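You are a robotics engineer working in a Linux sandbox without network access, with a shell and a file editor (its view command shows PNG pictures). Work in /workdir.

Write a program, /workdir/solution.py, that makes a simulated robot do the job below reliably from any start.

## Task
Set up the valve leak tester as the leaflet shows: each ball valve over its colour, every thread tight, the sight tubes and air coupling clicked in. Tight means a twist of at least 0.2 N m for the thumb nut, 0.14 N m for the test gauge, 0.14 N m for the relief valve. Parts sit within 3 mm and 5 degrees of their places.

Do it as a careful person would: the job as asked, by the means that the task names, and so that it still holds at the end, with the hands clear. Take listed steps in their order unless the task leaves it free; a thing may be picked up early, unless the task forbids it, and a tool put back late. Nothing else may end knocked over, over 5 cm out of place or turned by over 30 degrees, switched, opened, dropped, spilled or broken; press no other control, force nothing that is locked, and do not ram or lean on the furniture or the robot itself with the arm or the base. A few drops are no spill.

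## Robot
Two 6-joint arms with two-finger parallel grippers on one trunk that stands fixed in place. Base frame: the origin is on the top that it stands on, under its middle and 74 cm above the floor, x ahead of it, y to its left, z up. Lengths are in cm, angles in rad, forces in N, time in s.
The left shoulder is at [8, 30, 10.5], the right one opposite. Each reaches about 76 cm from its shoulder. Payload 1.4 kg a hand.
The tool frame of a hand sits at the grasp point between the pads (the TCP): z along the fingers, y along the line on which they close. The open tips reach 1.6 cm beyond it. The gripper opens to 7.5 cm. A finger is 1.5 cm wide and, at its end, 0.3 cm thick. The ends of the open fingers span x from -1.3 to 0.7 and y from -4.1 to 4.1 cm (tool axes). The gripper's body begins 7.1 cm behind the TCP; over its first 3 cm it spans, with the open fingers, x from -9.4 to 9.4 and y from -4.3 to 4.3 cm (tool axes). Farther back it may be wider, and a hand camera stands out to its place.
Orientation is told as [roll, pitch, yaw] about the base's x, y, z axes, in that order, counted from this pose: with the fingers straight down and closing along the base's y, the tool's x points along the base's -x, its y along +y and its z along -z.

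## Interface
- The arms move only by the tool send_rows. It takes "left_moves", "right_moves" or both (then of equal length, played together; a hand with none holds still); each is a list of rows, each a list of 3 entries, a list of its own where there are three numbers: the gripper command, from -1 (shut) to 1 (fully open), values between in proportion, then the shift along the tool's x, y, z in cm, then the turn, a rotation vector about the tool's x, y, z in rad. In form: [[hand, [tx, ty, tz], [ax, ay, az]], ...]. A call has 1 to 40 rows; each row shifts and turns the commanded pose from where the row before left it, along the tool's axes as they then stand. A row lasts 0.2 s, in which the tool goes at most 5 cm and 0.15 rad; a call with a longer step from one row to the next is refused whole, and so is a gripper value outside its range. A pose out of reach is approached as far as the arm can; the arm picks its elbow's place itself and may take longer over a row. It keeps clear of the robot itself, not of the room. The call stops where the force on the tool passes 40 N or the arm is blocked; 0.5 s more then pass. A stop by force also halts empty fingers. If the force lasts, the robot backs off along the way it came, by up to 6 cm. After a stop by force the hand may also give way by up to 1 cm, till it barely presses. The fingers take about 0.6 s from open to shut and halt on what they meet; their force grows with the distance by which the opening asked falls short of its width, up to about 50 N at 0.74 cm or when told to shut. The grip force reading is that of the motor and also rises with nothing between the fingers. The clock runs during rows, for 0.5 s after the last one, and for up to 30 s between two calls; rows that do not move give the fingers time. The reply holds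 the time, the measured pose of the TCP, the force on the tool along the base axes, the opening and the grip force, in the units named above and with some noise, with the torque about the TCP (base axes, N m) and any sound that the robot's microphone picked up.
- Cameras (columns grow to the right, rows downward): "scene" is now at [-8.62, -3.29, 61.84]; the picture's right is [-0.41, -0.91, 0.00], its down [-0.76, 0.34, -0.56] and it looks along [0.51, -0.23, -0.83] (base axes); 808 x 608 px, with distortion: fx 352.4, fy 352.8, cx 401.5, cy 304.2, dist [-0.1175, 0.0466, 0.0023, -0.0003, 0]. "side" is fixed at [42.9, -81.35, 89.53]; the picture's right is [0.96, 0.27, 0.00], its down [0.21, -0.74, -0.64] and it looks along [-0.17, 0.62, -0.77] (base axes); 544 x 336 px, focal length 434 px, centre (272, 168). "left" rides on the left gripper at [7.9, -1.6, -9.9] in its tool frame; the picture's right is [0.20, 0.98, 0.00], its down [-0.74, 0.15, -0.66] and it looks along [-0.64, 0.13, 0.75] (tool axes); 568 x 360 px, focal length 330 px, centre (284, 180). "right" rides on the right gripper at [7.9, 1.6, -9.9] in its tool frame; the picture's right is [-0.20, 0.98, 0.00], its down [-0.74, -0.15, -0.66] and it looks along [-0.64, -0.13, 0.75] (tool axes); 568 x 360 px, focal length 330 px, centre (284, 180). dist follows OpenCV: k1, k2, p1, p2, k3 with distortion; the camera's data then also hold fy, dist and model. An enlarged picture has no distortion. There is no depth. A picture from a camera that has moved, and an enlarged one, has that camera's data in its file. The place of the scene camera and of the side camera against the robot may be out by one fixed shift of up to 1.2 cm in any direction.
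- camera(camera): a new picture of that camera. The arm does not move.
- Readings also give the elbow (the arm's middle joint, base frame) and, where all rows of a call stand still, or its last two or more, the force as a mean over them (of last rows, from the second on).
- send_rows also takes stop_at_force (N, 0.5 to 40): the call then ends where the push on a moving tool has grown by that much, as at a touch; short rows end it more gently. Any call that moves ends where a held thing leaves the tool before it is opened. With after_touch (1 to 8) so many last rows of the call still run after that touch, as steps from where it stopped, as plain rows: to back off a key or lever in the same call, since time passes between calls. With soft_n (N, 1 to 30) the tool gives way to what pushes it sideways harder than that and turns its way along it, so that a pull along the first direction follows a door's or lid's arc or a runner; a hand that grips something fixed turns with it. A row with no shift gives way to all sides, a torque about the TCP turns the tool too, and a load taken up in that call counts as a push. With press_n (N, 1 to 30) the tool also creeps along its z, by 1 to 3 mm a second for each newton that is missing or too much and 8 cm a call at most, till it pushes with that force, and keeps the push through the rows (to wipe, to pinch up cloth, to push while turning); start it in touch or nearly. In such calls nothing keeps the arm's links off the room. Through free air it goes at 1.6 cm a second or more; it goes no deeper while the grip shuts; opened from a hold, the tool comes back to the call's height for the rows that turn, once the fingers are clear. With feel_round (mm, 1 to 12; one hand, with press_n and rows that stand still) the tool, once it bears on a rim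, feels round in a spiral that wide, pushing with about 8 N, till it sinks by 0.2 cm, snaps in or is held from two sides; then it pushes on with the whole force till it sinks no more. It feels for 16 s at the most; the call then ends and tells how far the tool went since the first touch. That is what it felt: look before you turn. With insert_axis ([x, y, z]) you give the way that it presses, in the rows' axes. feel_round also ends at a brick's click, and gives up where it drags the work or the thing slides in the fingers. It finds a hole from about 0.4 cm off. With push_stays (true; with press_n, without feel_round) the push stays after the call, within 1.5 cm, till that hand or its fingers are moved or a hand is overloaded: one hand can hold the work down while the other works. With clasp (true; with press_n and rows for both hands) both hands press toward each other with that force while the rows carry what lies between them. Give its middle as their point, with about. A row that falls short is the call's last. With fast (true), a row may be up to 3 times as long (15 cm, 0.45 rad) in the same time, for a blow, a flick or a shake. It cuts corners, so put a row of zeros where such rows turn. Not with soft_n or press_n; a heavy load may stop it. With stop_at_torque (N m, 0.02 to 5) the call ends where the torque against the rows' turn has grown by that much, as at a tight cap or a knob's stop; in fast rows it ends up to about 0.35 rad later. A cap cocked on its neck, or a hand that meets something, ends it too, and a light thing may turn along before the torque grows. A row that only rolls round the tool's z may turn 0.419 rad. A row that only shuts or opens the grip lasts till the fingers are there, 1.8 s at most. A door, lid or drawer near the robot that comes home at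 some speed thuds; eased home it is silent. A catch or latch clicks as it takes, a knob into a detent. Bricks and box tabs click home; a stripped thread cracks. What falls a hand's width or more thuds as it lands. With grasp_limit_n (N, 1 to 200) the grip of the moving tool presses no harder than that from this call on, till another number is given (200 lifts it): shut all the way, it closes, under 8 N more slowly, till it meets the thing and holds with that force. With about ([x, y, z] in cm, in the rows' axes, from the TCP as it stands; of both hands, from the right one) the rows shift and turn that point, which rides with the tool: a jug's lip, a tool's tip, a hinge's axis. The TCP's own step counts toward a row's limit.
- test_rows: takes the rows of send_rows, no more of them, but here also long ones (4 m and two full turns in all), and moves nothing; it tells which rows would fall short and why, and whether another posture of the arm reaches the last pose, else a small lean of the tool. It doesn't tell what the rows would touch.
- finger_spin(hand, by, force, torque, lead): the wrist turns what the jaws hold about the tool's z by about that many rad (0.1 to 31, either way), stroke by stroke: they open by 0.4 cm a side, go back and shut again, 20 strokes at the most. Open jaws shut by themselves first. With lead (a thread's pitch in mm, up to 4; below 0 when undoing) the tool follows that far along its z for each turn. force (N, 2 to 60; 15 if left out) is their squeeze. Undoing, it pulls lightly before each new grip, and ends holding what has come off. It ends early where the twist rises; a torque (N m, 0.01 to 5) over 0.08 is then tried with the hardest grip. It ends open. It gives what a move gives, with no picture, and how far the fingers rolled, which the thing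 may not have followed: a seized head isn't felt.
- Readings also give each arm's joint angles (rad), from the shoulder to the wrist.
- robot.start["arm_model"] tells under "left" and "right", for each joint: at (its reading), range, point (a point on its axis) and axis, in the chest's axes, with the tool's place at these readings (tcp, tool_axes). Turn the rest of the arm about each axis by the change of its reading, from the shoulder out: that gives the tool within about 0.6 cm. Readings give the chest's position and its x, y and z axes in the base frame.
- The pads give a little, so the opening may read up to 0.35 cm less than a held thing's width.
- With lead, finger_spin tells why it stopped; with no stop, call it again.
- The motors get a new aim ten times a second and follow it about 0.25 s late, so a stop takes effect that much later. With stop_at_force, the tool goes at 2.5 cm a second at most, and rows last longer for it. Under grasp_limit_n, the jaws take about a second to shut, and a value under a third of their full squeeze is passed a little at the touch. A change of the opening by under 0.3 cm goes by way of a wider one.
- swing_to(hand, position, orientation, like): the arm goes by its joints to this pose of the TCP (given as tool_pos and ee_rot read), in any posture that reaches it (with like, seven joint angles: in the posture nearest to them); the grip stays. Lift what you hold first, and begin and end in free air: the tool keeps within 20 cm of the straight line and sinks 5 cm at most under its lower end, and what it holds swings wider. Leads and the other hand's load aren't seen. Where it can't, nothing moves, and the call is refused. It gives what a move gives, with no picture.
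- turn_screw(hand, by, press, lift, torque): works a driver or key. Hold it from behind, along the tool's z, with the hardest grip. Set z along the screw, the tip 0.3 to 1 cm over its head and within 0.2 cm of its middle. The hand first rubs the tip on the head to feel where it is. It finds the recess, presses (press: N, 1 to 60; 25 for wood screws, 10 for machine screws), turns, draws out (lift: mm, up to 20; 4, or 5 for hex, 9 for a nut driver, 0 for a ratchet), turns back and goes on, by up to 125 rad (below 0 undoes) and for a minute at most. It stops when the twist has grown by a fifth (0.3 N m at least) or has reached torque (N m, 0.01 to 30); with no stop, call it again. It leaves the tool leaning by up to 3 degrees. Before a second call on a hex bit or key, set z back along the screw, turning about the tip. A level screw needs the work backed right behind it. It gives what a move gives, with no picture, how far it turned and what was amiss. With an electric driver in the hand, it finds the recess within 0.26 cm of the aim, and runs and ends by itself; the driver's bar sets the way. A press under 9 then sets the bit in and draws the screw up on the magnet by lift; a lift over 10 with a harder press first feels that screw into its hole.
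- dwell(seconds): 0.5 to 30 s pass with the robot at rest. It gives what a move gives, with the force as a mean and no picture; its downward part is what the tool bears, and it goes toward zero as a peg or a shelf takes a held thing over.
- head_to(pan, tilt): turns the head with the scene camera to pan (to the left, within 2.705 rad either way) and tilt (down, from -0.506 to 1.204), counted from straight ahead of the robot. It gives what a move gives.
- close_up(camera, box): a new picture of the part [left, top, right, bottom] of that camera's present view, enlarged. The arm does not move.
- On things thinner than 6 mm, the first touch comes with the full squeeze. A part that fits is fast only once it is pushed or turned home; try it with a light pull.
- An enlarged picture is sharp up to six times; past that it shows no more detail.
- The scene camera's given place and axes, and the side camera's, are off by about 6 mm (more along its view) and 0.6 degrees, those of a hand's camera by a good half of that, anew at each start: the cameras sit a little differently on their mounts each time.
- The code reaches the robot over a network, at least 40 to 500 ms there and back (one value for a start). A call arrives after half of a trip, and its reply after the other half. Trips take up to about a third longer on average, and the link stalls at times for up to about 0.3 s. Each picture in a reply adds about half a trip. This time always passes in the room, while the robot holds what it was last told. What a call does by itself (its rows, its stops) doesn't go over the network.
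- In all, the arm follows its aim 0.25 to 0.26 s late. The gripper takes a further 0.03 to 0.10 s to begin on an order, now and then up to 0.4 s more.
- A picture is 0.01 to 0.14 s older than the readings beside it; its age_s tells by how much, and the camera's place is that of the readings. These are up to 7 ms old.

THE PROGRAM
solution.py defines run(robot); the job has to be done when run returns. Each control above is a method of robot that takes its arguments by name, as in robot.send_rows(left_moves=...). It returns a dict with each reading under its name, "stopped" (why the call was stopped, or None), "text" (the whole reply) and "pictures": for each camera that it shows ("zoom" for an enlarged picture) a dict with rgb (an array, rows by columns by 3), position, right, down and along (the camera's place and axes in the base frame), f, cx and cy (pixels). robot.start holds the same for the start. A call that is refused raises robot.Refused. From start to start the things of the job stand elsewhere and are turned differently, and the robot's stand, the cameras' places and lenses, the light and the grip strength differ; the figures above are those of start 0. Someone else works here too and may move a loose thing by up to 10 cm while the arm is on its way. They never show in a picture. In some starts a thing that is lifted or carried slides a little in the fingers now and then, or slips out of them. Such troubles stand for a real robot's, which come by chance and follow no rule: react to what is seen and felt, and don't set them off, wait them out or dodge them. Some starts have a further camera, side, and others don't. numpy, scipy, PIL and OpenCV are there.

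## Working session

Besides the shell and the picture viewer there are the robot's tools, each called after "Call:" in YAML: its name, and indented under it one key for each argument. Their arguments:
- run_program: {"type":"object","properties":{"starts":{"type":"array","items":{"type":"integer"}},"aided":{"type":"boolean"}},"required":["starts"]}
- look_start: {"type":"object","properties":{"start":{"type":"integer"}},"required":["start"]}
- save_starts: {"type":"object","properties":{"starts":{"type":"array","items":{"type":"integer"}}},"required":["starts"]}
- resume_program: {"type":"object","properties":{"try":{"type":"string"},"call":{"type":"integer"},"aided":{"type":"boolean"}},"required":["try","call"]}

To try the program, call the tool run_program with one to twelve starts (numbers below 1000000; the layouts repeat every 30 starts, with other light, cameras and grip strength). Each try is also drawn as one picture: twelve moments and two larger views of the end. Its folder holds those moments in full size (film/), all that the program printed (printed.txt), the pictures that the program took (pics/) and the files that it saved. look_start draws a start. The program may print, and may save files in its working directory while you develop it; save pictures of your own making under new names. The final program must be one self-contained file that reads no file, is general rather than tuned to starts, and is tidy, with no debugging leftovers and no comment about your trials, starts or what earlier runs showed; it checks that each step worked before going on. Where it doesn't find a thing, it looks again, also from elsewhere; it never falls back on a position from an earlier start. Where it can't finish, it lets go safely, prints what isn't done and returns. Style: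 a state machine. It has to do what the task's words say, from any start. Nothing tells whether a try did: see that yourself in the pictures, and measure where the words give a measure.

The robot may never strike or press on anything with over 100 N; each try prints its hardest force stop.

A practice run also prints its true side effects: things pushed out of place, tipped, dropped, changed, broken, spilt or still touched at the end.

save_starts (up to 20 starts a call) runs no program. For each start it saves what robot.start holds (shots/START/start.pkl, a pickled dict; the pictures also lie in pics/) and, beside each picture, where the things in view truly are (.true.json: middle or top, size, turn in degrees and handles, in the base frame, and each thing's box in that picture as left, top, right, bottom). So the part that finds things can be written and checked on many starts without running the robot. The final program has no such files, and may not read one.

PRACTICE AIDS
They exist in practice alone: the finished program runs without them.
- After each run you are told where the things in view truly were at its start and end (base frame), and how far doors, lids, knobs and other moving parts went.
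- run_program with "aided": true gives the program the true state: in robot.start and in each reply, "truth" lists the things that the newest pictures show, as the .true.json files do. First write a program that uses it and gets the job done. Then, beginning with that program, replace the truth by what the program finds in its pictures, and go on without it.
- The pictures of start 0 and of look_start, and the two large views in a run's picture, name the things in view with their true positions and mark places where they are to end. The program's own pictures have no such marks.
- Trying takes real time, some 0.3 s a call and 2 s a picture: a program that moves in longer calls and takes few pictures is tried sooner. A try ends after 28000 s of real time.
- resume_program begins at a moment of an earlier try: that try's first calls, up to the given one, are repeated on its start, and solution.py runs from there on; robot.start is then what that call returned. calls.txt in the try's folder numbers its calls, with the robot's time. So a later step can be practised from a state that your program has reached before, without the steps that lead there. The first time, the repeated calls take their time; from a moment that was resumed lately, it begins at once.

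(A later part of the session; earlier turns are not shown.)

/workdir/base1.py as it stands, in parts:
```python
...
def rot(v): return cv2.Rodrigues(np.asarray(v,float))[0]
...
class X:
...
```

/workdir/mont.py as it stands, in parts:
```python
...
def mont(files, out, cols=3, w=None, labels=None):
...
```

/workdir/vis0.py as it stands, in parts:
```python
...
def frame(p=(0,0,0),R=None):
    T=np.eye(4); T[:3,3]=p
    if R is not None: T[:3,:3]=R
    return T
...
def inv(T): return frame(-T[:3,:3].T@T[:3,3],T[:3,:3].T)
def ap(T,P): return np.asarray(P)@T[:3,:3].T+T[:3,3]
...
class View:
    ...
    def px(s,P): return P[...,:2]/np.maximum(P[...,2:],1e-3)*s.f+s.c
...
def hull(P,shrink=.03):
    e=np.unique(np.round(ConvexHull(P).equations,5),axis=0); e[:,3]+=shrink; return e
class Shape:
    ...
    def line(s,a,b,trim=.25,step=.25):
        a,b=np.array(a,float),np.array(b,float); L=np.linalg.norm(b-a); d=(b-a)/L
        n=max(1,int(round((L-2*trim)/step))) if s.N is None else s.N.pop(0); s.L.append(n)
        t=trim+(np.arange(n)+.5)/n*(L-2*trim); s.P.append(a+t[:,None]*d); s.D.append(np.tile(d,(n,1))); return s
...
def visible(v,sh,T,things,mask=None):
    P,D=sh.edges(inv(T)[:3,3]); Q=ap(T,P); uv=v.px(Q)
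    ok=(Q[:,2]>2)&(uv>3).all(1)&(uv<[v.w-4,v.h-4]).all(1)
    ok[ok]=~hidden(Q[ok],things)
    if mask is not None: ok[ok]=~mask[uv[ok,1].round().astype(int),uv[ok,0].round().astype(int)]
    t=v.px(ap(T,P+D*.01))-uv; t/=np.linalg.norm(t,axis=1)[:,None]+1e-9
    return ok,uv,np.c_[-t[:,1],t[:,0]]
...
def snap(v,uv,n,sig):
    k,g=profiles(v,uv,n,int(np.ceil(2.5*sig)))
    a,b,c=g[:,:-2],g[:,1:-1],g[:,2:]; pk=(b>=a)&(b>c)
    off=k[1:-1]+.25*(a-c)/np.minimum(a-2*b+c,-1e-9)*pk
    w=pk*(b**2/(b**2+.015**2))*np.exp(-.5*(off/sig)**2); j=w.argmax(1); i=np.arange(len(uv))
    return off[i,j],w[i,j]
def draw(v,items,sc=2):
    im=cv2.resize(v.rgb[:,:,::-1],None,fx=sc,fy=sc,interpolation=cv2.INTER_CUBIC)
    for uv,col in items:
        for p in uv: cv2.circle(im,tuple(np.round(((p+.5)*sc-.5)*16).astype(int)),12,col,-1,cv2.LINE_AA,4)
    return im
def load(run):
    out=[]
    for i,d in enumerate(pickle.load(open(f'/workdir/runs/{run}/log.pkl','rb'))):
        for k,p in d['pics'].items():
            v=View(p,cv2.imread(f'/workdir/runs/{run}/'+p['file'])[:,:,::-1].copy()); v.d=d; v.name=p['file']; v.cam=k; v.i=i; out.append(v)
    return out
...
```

View /workdir/tmp/a.png

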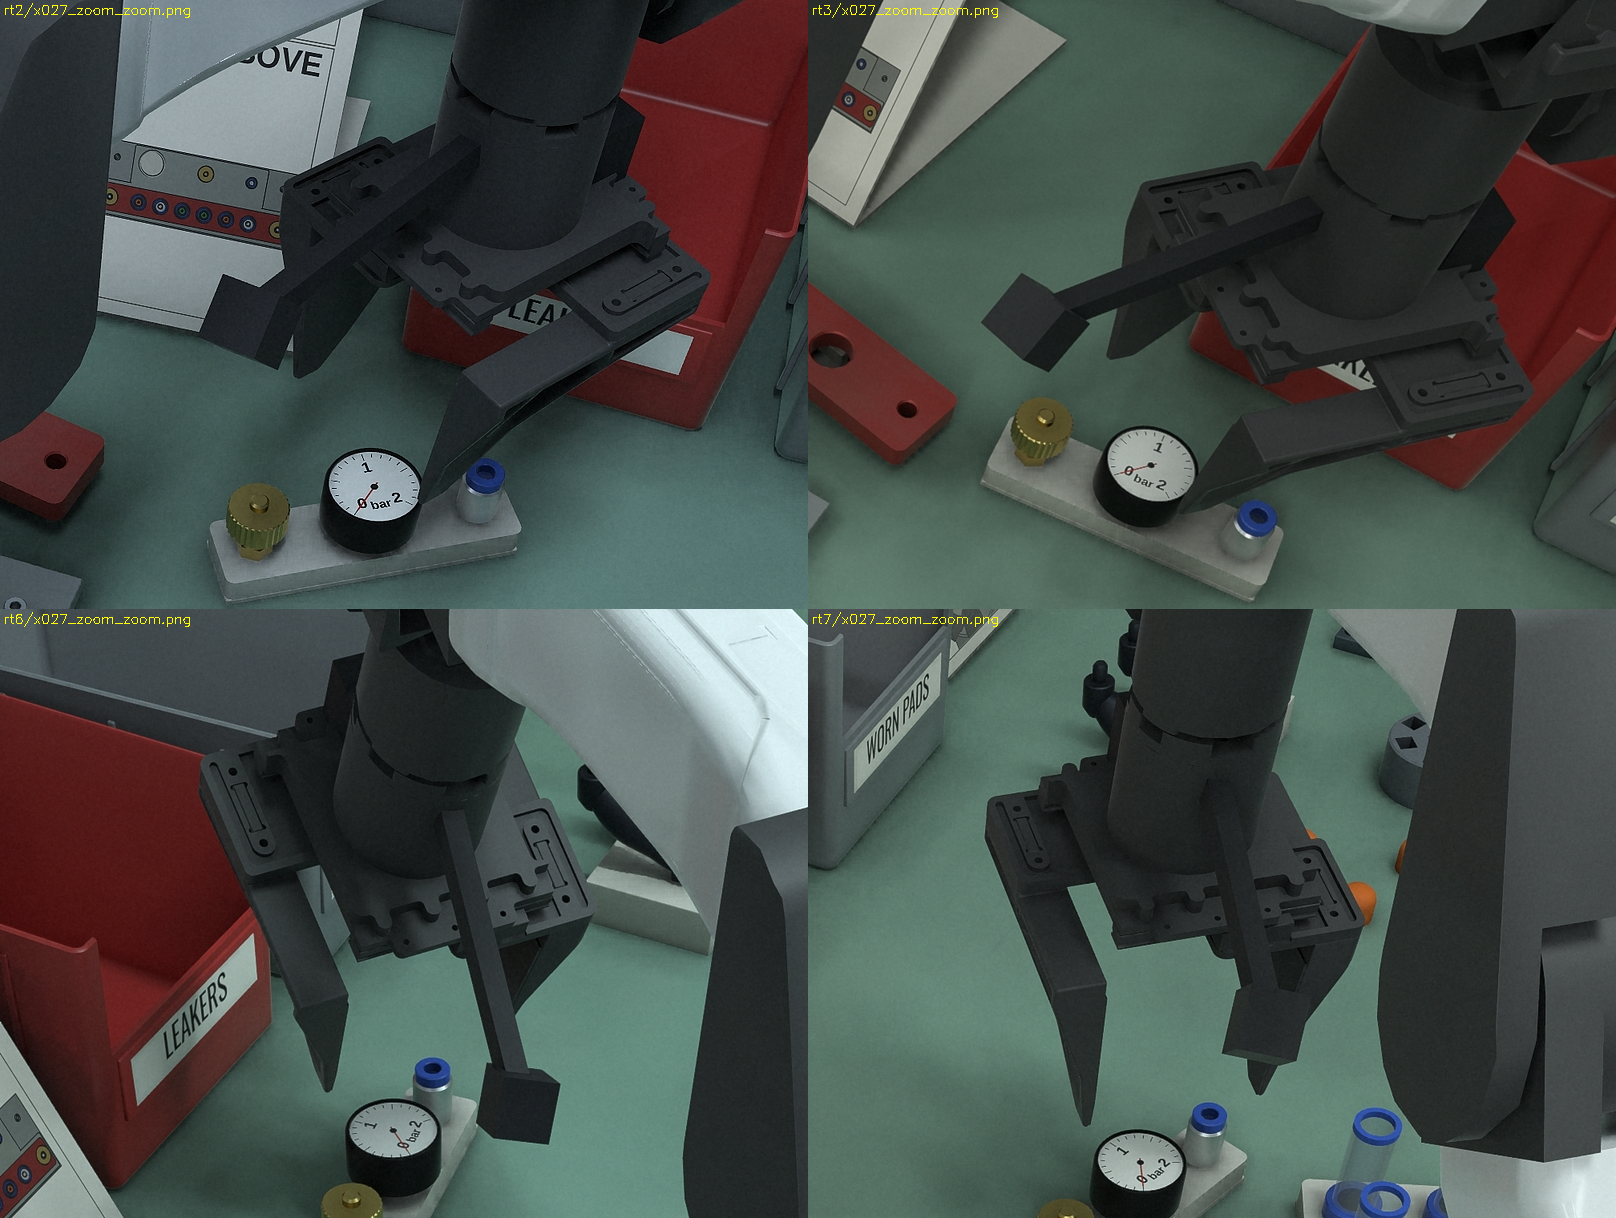

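View /workdir/tmp/b.png

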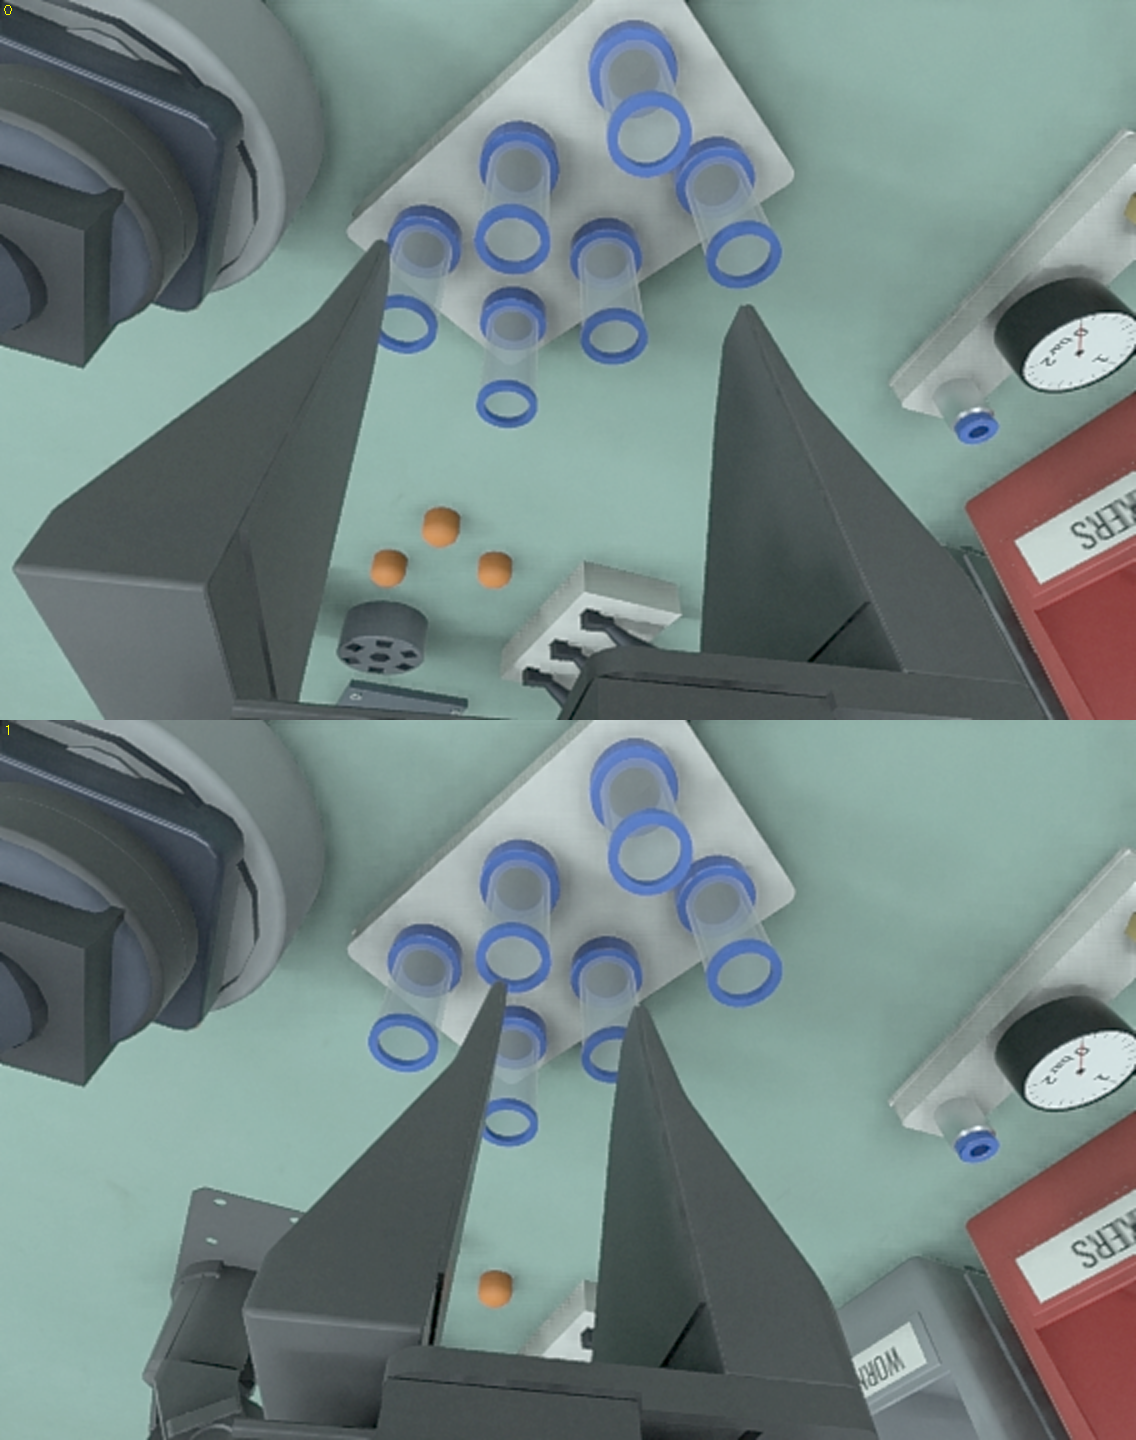

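```bash
cd /workdir && cat > fin1.py <<'E'
from vis0 import *
V={v.name[:4]:v for v in load('006_start3')}
v=V['x012']; X=inv(frame(*v.d['meas']))@v.T; print(np.round(X,3))
def ray(uv): return X[:3,:3]@v.ray(np.array(uv)/2-.25)
def tri(a,b,sg):
    o1=X[:3,3]-[0,sg*7.5/2,0]; o2=X[:3,3]-[0,sg*2.69/2,0]; d1,d2=ray(a),ray(b)
    t=np.linalg.lstsq(np.c_[d1,-d2],o2-o1,rcond=None)[0]; return np.round(o1+d1*t[0],2),np.round(o2+d2*t[1],2)
for n,a,b,sg in [('tip',(382,241),(499,262),-1),('kink',(308,322),(450,352),-1),('c2',(55,507),(270,530),-1),('c3',(15,568),(246,590),-1),('in',(207,585),(425,605),-1),('tip',(746,306),(639,288),1),('ik',(724,345),(623,325),1),('ok',(803,388),(683,365),1),('slot',(868,603),(703,583),1)]:
    print(n,sg,*tri(a,b,sg))
def onp(uv,y):
    d=ray(uv); return np.round(X[:3,3]+d*(y-X[1,3])/d[1],2)
print('right inner far',[onp(p,3.75) for p in [(742,307),(724,345),(715,420),(706,540),(701,645)]])
print('right inner near',[onp(p,3.75) for p in [(748,310),(780,385),(820,475),(868,590),(903,668)]])
print('left inner far',[onp(p,-3.75) for p in [(389,245),(389,280),(370,380),(335,540),(298,700)]])
print('left inner near',[onp(p,-3.75) for p in [(384,245),(335,340),(290,430),(240,535),(207,585)]])
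E
python3 fin1.py
```

```text
[[ 0.203 -0.74  -0.642  7.81 ]
 [ 0.979  0.152  0.134 -1.71 ]
 [-0.001 -0.656  0.755 -9.845]
 [ 0.     0.     0.     1.   ]]
tip -1 [ 0.2  -0.23  1.9 ] [ 0.18 -0.23  1.89]
kink -1 [ 0.29 -0.84 -1.07] [ 0.18 -0.85 -1.16]
c2 -1 [ 0.4  -2.51 -5.16] [ 0.41 -2.52 -5.15]
c3 -1 [ 0.3  -2.54 -5.9 ] [ 0.31 -2.55 -5.89]
in -1 [ 0.42 -0.53 -5.94] [ 0.43 -0.53 -5.92]
tip 1 [0.27 0.07 1.72] [0.26 0.07 1.71]
ik 1 [-0.91  0.02  1.77] [-0.85  0.02  1.82]
ok 1 [ 0.26  0.69 -0.73] [ 0.32  0.69 -0.68]
slot 1 [ 0.29  0.36 -5.16] [ 0.3   0.36 -5.14]
right inner far [array([0.22, 3.75, 1.73]), array([-0.88,  3.75,  1.73]), array([-2.08,  3.75,  0.5 ]), array([-3.68,  3.75, -1.6 ]), array([-4.83,  3.75, -3.38])]
right inner near [array([0.38, 3.75, 1.4 ]), array([ 0.55,  3.75, -1.1 ]), array([ 0.73,  3.75, -3.32]), array([ 0.84,  3.75, -5.31]), array([ 0.94,  3.75, -6.37])]
left inner far [array([ 0.46, -3.75,  1.41]), array([-0.48, -3.75,  1.54]), array([-1.76, -3.75, -0.15]), array([-3.2 , -3.75, -2.92]), array([-4.21, -3.75, -5.31])]
left inner near [array([ 0.77, -3.75,  0.9 ]), array([ 1.28, -3.75, -2.52]), array([ 1.53, -3.75, -4.5 ]), array([ 1.67, -3.75, -6.04]), array([ 1.94, -3.75, -6.74])]
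```

```bash
cd /workdir && cat > fin2.py <<'E'
from vis0 import *; from mont import mont; import truth
G=dict(x0=.3,x2=.35,z0=1.75,t0=.2,t1=.77,z1=-.9,t2=2.45,z2=-5.15,z3=-5.9,f0=-.9,f1=-2.0,fz1=.5,f2=-4.3,fz2=-3.,yi=.43,y1=.05,y2=.25,tf=.2)
def fingers(g,o,N=None):
    s=Shape(); s.N=None if N is None else list(N)
    for k in (-1,1):
        P=lambda x,y,z:np.array([x,k*(o/2+y),z]); xn=lambda z:g['x0']+(g['x2']-g['x0'])*(g['z0']-z)/7
        A=[P(xn(g['z0']),g['t0'],g['z0']),P(xn(g['z1']),g['t1'],g['z1']),P(xn(g['z2']),g['t2'],g['z2']),P(xn(g['z3']),g['t2'],g['z3'])]
        B=[P(g['x0'],0,g['z0']),P(g['f0'],0,g['z0']),P(g['f1'],g['y1'],g['fz1']),P(g['f2'],g['y2'],g['fz2'])]
        I=P(g['x2'],g['yi'],g['z3'])
        for a,b in [(A[0],A[1]),(A[1],A[2]),(B[0],B[1]),(B[1],B[2]),(B[2],B[3])]: s.line(a,b,.15,.12)
        s.line(A[0],B[0],.07,.05)
        s.line(B[0],I,.3,.25)
        C=[P(g['f0'],g['tf'],g['z0']),P(g['f1'],.4,g['fz1']),P(g['f2'],1.,g['fz2'])]
        I1=B[0]+(I-B[0])*(g['z0']-g['z1'])/(g['z0']-g['z3'])
        s.solids.append(hull([A[0],A[1],I1,B[0],B[1],B[2],C[0],C[1]],.04)); s.solids.append(hull([A[1],I1,A[2],A[3],I,B[2],B[3],C[1],C[2]],.04))
    return s
def nominal(h):
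    k=1 if h=='left' else -1
    R=np.array([[.2043*k,-.7385,-.6426],[.9789,.1539*k,.1344*k],[0,-.6565,.7543]]); U,_,V=np.linalg.svd(R)
    return frame([7.9,-1.61*k,-9.87],U@V)
if __name__=='__main__':
    runs=[]
    for r in ['006_start2','006_start3','006_start6','006_start7']:
        V=[v for v in load(r) if v.cam in('left','right')]; h=V[0].cam; L=pickle.load(open(f'runs/{r}/log.pkl','rb'))
        print(np.round(np.mean([inv(frame(*v.d['meas']))@v.T for v in V],0),4)[:3].tolist())
        for v in V: v.o=[d[h+'_opening'] for d in L[:v.i] if h+'_opening' in d][-1]
        V=[v for v in V if v.o>.5]
        runs.append([V,nominal(h),np.zeros(6)])
    N=fingers(G,5).L; free=[k for k in G if k not in('tf','z3','fz1','fz2')]; G0=dict(G)
    for it,sig in enumerate([8,8,6,5,4,3,3,2,2,2,1.5,1.5,1,1,1,1,1]):
        n_g=len(free); A=np.zeros((n_g+24,)*2); b=np.zeros(n_g+24); st=[]
        sg=.01 if it<5 else .5
        A[:n_g,:n_g]+=np.eye(n_g)/sg**2; b[:n_g]-=np.array([G[k]-G0[k] for k in free])/sg**2
        for j,(V,X,x) in enumerate(runs):
            sl=slice(n_g+6*j,n_g+6*j+6); pr=1/np.array([.25]*3+[.004]*3)**2; A[sl,sl]+=np.diag(pr); b[sl]-=pr*x
            Tf=lambda x:inv(frame(X[:3,3]+x[:3],rot(x[3:])@X[:3,:3]))
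            for v in V:
                sh=fingers(G,v.o,N); T=Tf(x); ok,uv,n=visible(v,sh,T,[(sh,T)]); uv,n=uv[ok],n[ok]; P=np.vstack(sh.P)[ok]
                off,w=snap(v,uv,n,sig); J=np.zeros((len(P),len(b)))
                for i,k in enumerate(free): J[:,i]=((v.px(ap(T,np.vstack(fingers({**G,k:G[k]+1e-4},v.o,N).P)[ok]))-uv)*n).sum(1)/1e-4
                for i,e in enumerate(np.eye(6)): J[:,n_g+6*j+i]=((v.px(ap(Tf(x+e*1e-4),P))-uv)*n).sum(1)/1e-4
                A+=J.T@(J*w[:,None])/4/sig**2; b+=J.T@(w*off)/4/sig**2; st.append((w.mean(),np.sqrt((w*off**2).sum()/w.sum())))
        d=np.linalg.solve(A,b)
        for i,k in enumerate(free): G[k]+=d[i]
        for j,r in enumerate(runs): r[2]=r[2]+d[n_g+6*j:n_g+6*j+6]
    print(np.mean(st,0),{k:round(float(G[k]),3) for k in G}); print([np.round(r[2],3) for r in runs]); pickle.dump(G,open('tmp/finG.pkl','wb'))
    ims=[]
    for V,X,x in runs[1:3]:
        for v in (V[3],V[5],V[6]):
            T=inv(frame(X[:3,3]+x[:3],rot(x[3:])@X[:3,:3])); sh=fingers(G,v.o,N); ok,uv,n=visible(v,sh,T,[(sh,T)]); ims.append(draw(v,[(uv[ok],(0,0,255))],2)[150:650,200:900])
    mont(ims,'tmp/a.png',3,660)
E
time python3 fin2.py
```

```text
[[0.2027, -0.7388, -0.6427, 7.8996], [0.9792, 0.1527, 0.1332, -1.5885], [-0.0003, -0.6564, 0.7544, -9.8606]]
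[[0.2034, -0.7384, -0.6429, 7.8678], [0.9791, 0.1532, 0.1339, -1.651], [-0.0004, -0.6567, 0.7542, -9.8637]]
[[-0.2024, -0.7383, -0.6434, 7.8502], [0.9793, -0.1533, -0.1322, 1.5993], [-0.001, -0.6569, 0.754, -9.9353]]
[[-0.2018, -0.7386, -0.6432, 8.0117], [0.9794, -0.1523, -0.1324, 1.6665], [-0.0001, -0.6567, 0.7542, -9.9064]]
[0.82929513 0.29725784] {'x0': 0.561, 'x2': 0.658, 'z0': 1.784, 't0': 0.304, 't1': 0.758, 'z1': -0.918, 't2': 2.468, 'z2': -5.143, 'z3': -5.9, 'f0': -0.457, 'f1': -1.705, 'fz1': 0.5, 'f2': -4.809, 'fz2': -3.0, 'yi': 0.339, 'y1': 0.016, 'y2': 0.217, 'tf': 0.2}
[array([-0.287,  0.455,  0.177,  0.002, -0.005, -0.005]), array([ 0.197, -0.056, -0.017,  0.001,  0.004, -0.001]), array([-0.091,  0.192,  0.485,  0.001,  0.003, -0.001]), array([-0.019,  0.232, -0.465, -0.005, -0.   , -0.002])]
real	0m11.973s
user	0m11.843s
sys	0m0.295s
```

View /workdir/tmp/a.png

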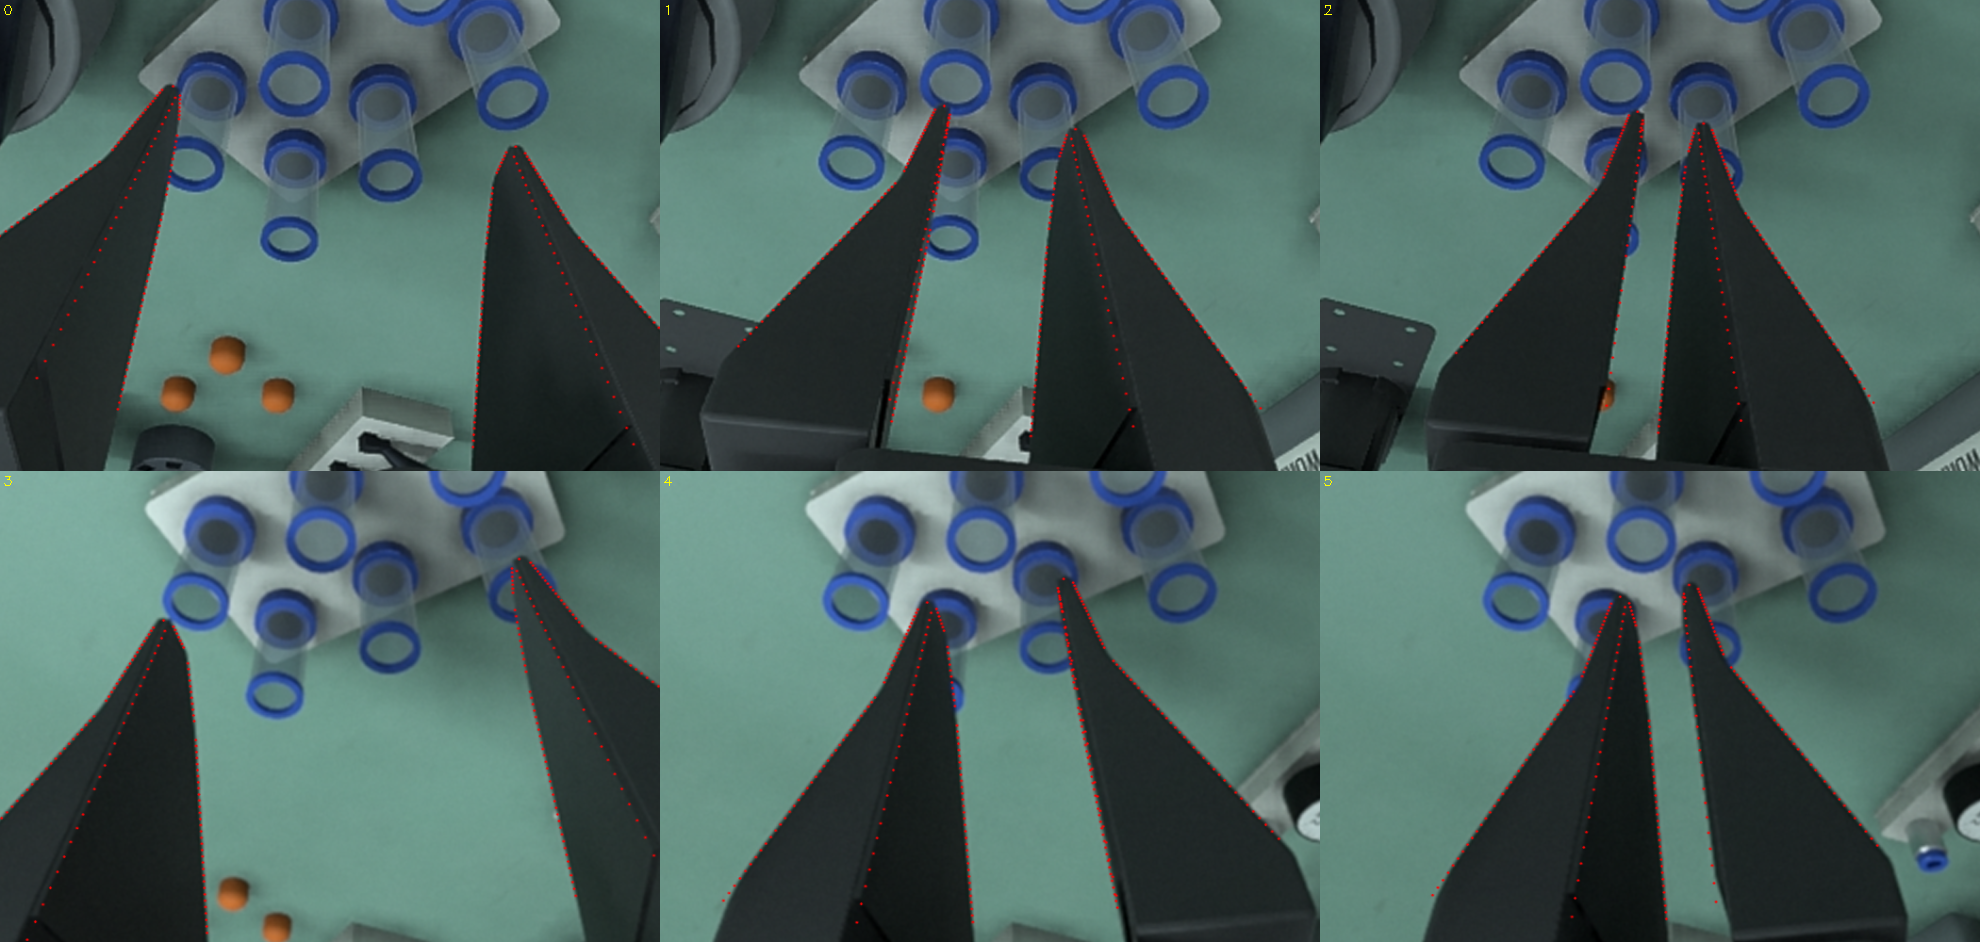

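```bash
cd /workdir; ls -la; wc -l *.py; ls runs; cat base1.py
```

```text
total 100
drwxr-xr-x  7 agent agent 4096 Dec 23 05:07 .
drwxr-xr-x 22 root  root  4096 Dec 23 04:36 ..
-rw-r--r--  1 agent agent 2241 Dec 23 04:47 base0.py
-rw-r--r--  1 agent agent 5680 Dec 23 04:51 base1.py
-rw-r--r--  1 agent agent  959 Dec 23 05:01 cal1.py
-rw-r--r--  1 agent agent 1557 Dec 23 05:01 cal2.py
-rw-r--r--  1 agent agent 1187 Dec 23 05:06 fin1.py
-rw-r--r--  1 agent agent 3560 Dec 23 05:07 fin2.py
-rw-r--r--  1 agent agent 1815 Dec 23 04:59 geo1.py
-rw-r--r--  1 agent agent  830 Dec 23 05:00 geo2.py
-rw-r--r--  1 agent agent 1378 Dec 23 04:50 kin0.py
-rw-r--r--  1 agent agent  881 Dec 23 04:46 mont.py
drwxr-xr-x  2 agent agent 4096 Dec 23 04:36 pics
drwxr-xr-x  9 agent agent 4096 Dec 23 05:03 runs
drwxr-xr-x 32 agent agent 4096 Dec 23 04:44 shots
-rw-r--r--  1 agent agent 7127 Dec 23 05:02 solution.py
drwxr-xr-x  3 agent agent 4096 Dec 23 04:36 start0
-rw-r--r--  1 agent agent  882 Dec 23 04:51 t1.py
-rw-r--r--  1 agent agent 1125 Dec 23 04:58 t2.py
drwxr-xr-x  2 agent agent 4096 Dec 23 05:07 tmp
-rw-r--r--  1 agent agent 1178 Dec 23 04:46 truth.py
-rw-r--r--  1 agent agent 8144 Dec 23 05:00 vis0.py
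   38 base0.py
   96 base1.py
   16 cal1.py
   21 cal2.py
   15 fin1.py
   51 fin2.py
   28 geo1.py
   16 geo2.py
   29 kin0.py
   16 mont.py
  126 solution.py
   15 t1.py
   13 t2.py
   24 truth.py
  142 vis0.py
  646 total
003_start0
004_start1
005_start1
006_start2
006_start3
006_start6
006_start7
import numpy as np, cv2, pickle, time
from scipy.spatial.transform import Rotation as Rot
np.set_printoptions(suppress=True,linewidth=200)
def rot(v): return cv2.Rodrigues(np.asarray(v,float))[0]
def logr(R): return Rot.from_matrix(R).as_rotvec()
def Rx(a): return rot([a,0,0])
def Ry(a): return rot([0,a,0])
def Rz(a): return rot([0,0,a])
R0=np.diag([-1.,1,-1])
def Rof(rpy): return Rot.from_euler('xyz',rpy).as_matrix()@R0
def rpyof(R): return Rot.from_matrix(R@R0.T).as_euler('xyz')
LIVE=[0,1,3,4,5,6]
LO=np.array([-2.58,-1.535,0.30,-1.535,0.035,-2.059]); HI=np.array([2.58,2.059,3.054,1.535,3.106,2.059])
class Kin:
    """q: yaw, shoulder, elbow, wrist pitch, wrist yaw, roll in a convention common to both arms"""
    def __init__(s,hand):
        s.sg=1. if hand=='left' else -1.
        s.base=np.array([6,30*s.sg,10.5])
    def from_read(s,a):
        q=np.array(a)[LIVE]; return np.array([-s.sg*q[0],q[1],q[2],q[3],s.sg*(q[4]-np.pi/2)+np.pi/2,s.sg*q[5]])
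    def chain(s,q):
        R1=Rz(q[0]); p2=s.base+R1@[2,0,0]; R2=R1@Ry(q[1]); p3=p2+R2@[0,0,26.4]
        R3=R2@Ry(q[2]-np.pi/2); p4=p3+R3@[24.5,0,6.0]; R4=R3@Ry(q[3]-np.pi/2); p5=p4+R4@[0,0,-7.4]
        R5=R4@Rx(q[4]-np.pi/2); R6=R5@Rz(q[5]); p=p5+R6@[-4.4,0,-16.63]
        return p,R6@R0,np.array([s.base,p2,p3,p4,p5,p5]),np.array([R1[:,2],R1[:,1],R1[:,1],R1[:,1],R4[:,0],R5[:,2]])
    def fk(s,q): return s.chain(q)[:2]
    def jac(s,q):
        p,R,P,A=s.chain(q); return np.vstack([np.cross(A,p-P).T,A.T])
    def ik(s,p,R):
        R6=R@R0; w=np.asarray(p)-R6@[-4.4,0,-16.63]-s.base
        q1=np.arctan2(w[1],w[0]); M=Rz(-q1)@R6
        ph=np.arctan2(M[0,2],M[2,2]); q5=-np.arcsin(np.clip(M[1,2],-1,1)); q6=np.arctan2(M[1,0],M[1,1])
        r=np.hypot(w[0],w[1])-2+7.4*np.sin(ph); z=w[2]+7.4*np.cos(ph)
        a,b=26.4,np.hypot(24.5,6); c=(r*r+z*z-a*a-b*b)/(2*a*b)
        if abs(c)>1: return None
        bend=np.arccos(c); q2=np.arctan2(r,z)-np.arctan2(b*np.sin(bend),a+b*np.cos(bend)); q3=bend+np.arctan2(6,24.5)
        return np.array([q1,q2,q3,ph+np.pi-q2-q3,q5+np.pi/2,q6])
    def margin(s,p,R):
        q=s.ik(p,R); return -1. if q is None else min((q-LO).min(),(HI-q).min())
    def pose(s,p,yaw=0.,tilt=0.):
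        """tool axes at p: yaw from the radial direction, tilt = fingers leaning outward"""
        b=np.arctan2(p[1]-s.base[1],p[0]-s.base[0]); return Rz(b)@Ry(-tilt)@Rz(yaw)@R0
class X:
    def __init__(s,robot,hand):
        s.r=robot; s.h=hand; s.last=robot.start; s.g=1.; s.n=0; s.log=[]; s.K=Kin(hand)
        s.p,s.R=s.meas()
    def meas(s): return np.array(s.last[s.h+'_tool_pos']),Rof(s.last[s.h+'_ee_rot'])
    def rec(s,r,tag,t0=None,show=True):
        s.last=r if s.h+'_tool_pos' in r else s.last
        h=s.h
        d={k:v for k,v in r.items() if k!='pictures'}; d['tag']=tag; d['cmd']=(s.p.copy(),s.R.copy()); d['pics']={}; d['q']=s.K.from_read(s.last[h+'_joint angles']); d['meas']=s.meas()
        for k,p in r['pictures'].items():
            fn=f'x{s.n:03d}_{tag}_{k}.png'; cv2.imwrite(fn,p['rgb'][:,:,::-1]); d['pics'][k]={a:b for a,b in p.items() if a!='rgb'}; d['pics'][k]['file']=fn
        s.n+=1; s.log.append(d); pickle.dump(s.log,open('log.pkl','wb'))
        if show and h+'_tool_pos' in r:
            qc=s.K.ik(s.p,s.R)
            extra=[l for l in r['text'].split('\n') if not any(l.startswith(k) for k in ('clock','left_','right_','chest','head','left joints','right joints'))]
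            print(s.n-1,tag,'t',r['clock'],'cmd',np.round(s.p,2),'err',np.round(s.meas()[0]-s.p,2),'qe',None if qc is None else np.round((d['q']-qc)*1000).astype(int),'q',np.round(d['q'],3),'F',r[h+'_contact_force'],'M',r[h+'_moment'],'o',r[h+'_opening'],r[h+'_gripper_force'],r['stopped'] or '',extra or '')
        return r
    def rows(s,p,R,step=4.,astep=.14):
        dp=np.array(p)-s.p; rv=logr(s.R.T@R)
        n=max(1,int(np.ceil(max(np.linalg.norm(dp)/step,np.linalg.norm(rv)/astep))))
        out=[];Rc=s.R.copy()
        for i in range(n):
            out.append([s.g,list(Rc.T@dp/n),list(rv/n)]); Rc=Rc@rot(rv/n)
            m=s.K.margin(s.p+dp*(i+1)/n,Rc)
            if m<0: raise RuntimeError(f'unreachable {p} {i}/{n} {s.K.ik(s.p+dp*(i+1)/n,Rc)}')
        return out
    def send(s,rows,tag='rows',**k):
        return s.rec(s.r.send_rows(**{s.h+'_moves':rows},**k),tag)
    def go(s,p,R=None,tag='go',step=4.,hold=2,**k):
        R=s.R if R is None else R
        if np.shape(R)==(3,): R=Rof(R)
        rows=s.rows(p,R,step)+[[s.g,[0,0,0],[0,0,0]]]*hold
        for i in range(0,len(rows),40):
            r=s.r.send_rows(**{s.h+'_moves':rows[i:i+40]},**k)
        s.p=np.array(p,float); s.R=R
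        return s.rec(r,tag)
    def goj(s,p,R,tag='goj',hold=2):
        q0=s.K.ik(s.p,s.R); q1=s.K.ik(p,R)
        if s.K.margin(p,R)<0: raise RuntimeError(f'unreachable {p} {q1}')
        n=max(1,int(np.ceil(max(np.abs(q1-q0).max()/0.07,np.linalg.norm(logr(s.R.T@R))/0.1)))); rows=[]
        for i in range(1,n+1):
            pp,RR=s.K.fk(q0+(q1-q0)*i/n); rows.append([s.g,list(s.R.T@(pp-s.p)),list(logr(s.R.T@RR))]); s.p,s.R=pp,RR
        rows+=[[s.g,[0,0,0],[0,0,0]]]*hold
        for i in range(0,len(rows),40):
            r=s.r.send_rows(**{s.h+'_moves':rows[i:i+40]})
        return s.rec(r,tag)
    def swing(s,p,R,tag='swing'):
        r=s.r.swing_to(hand=s.h,position=list(map(float,p)),orientation=list(rpyof(R))); s.p=np.array(p,float); s.R=R; return s.rec(r,tag)
    def grip(s,g,n=5,**k):
        s.g=g; return s.send([[g,[0,0,0],[0,0,0]]]*n,'grip',**k)
    def cam(s,tag='cam',c=None):
        return s.rec(s.r.camera(camera=c or s.h),tag)
    def zoom(s,box,tag='zoom',c=None):
        return s.rec(s.r.close_up(camera=c or s.h,box=box),tag)
```

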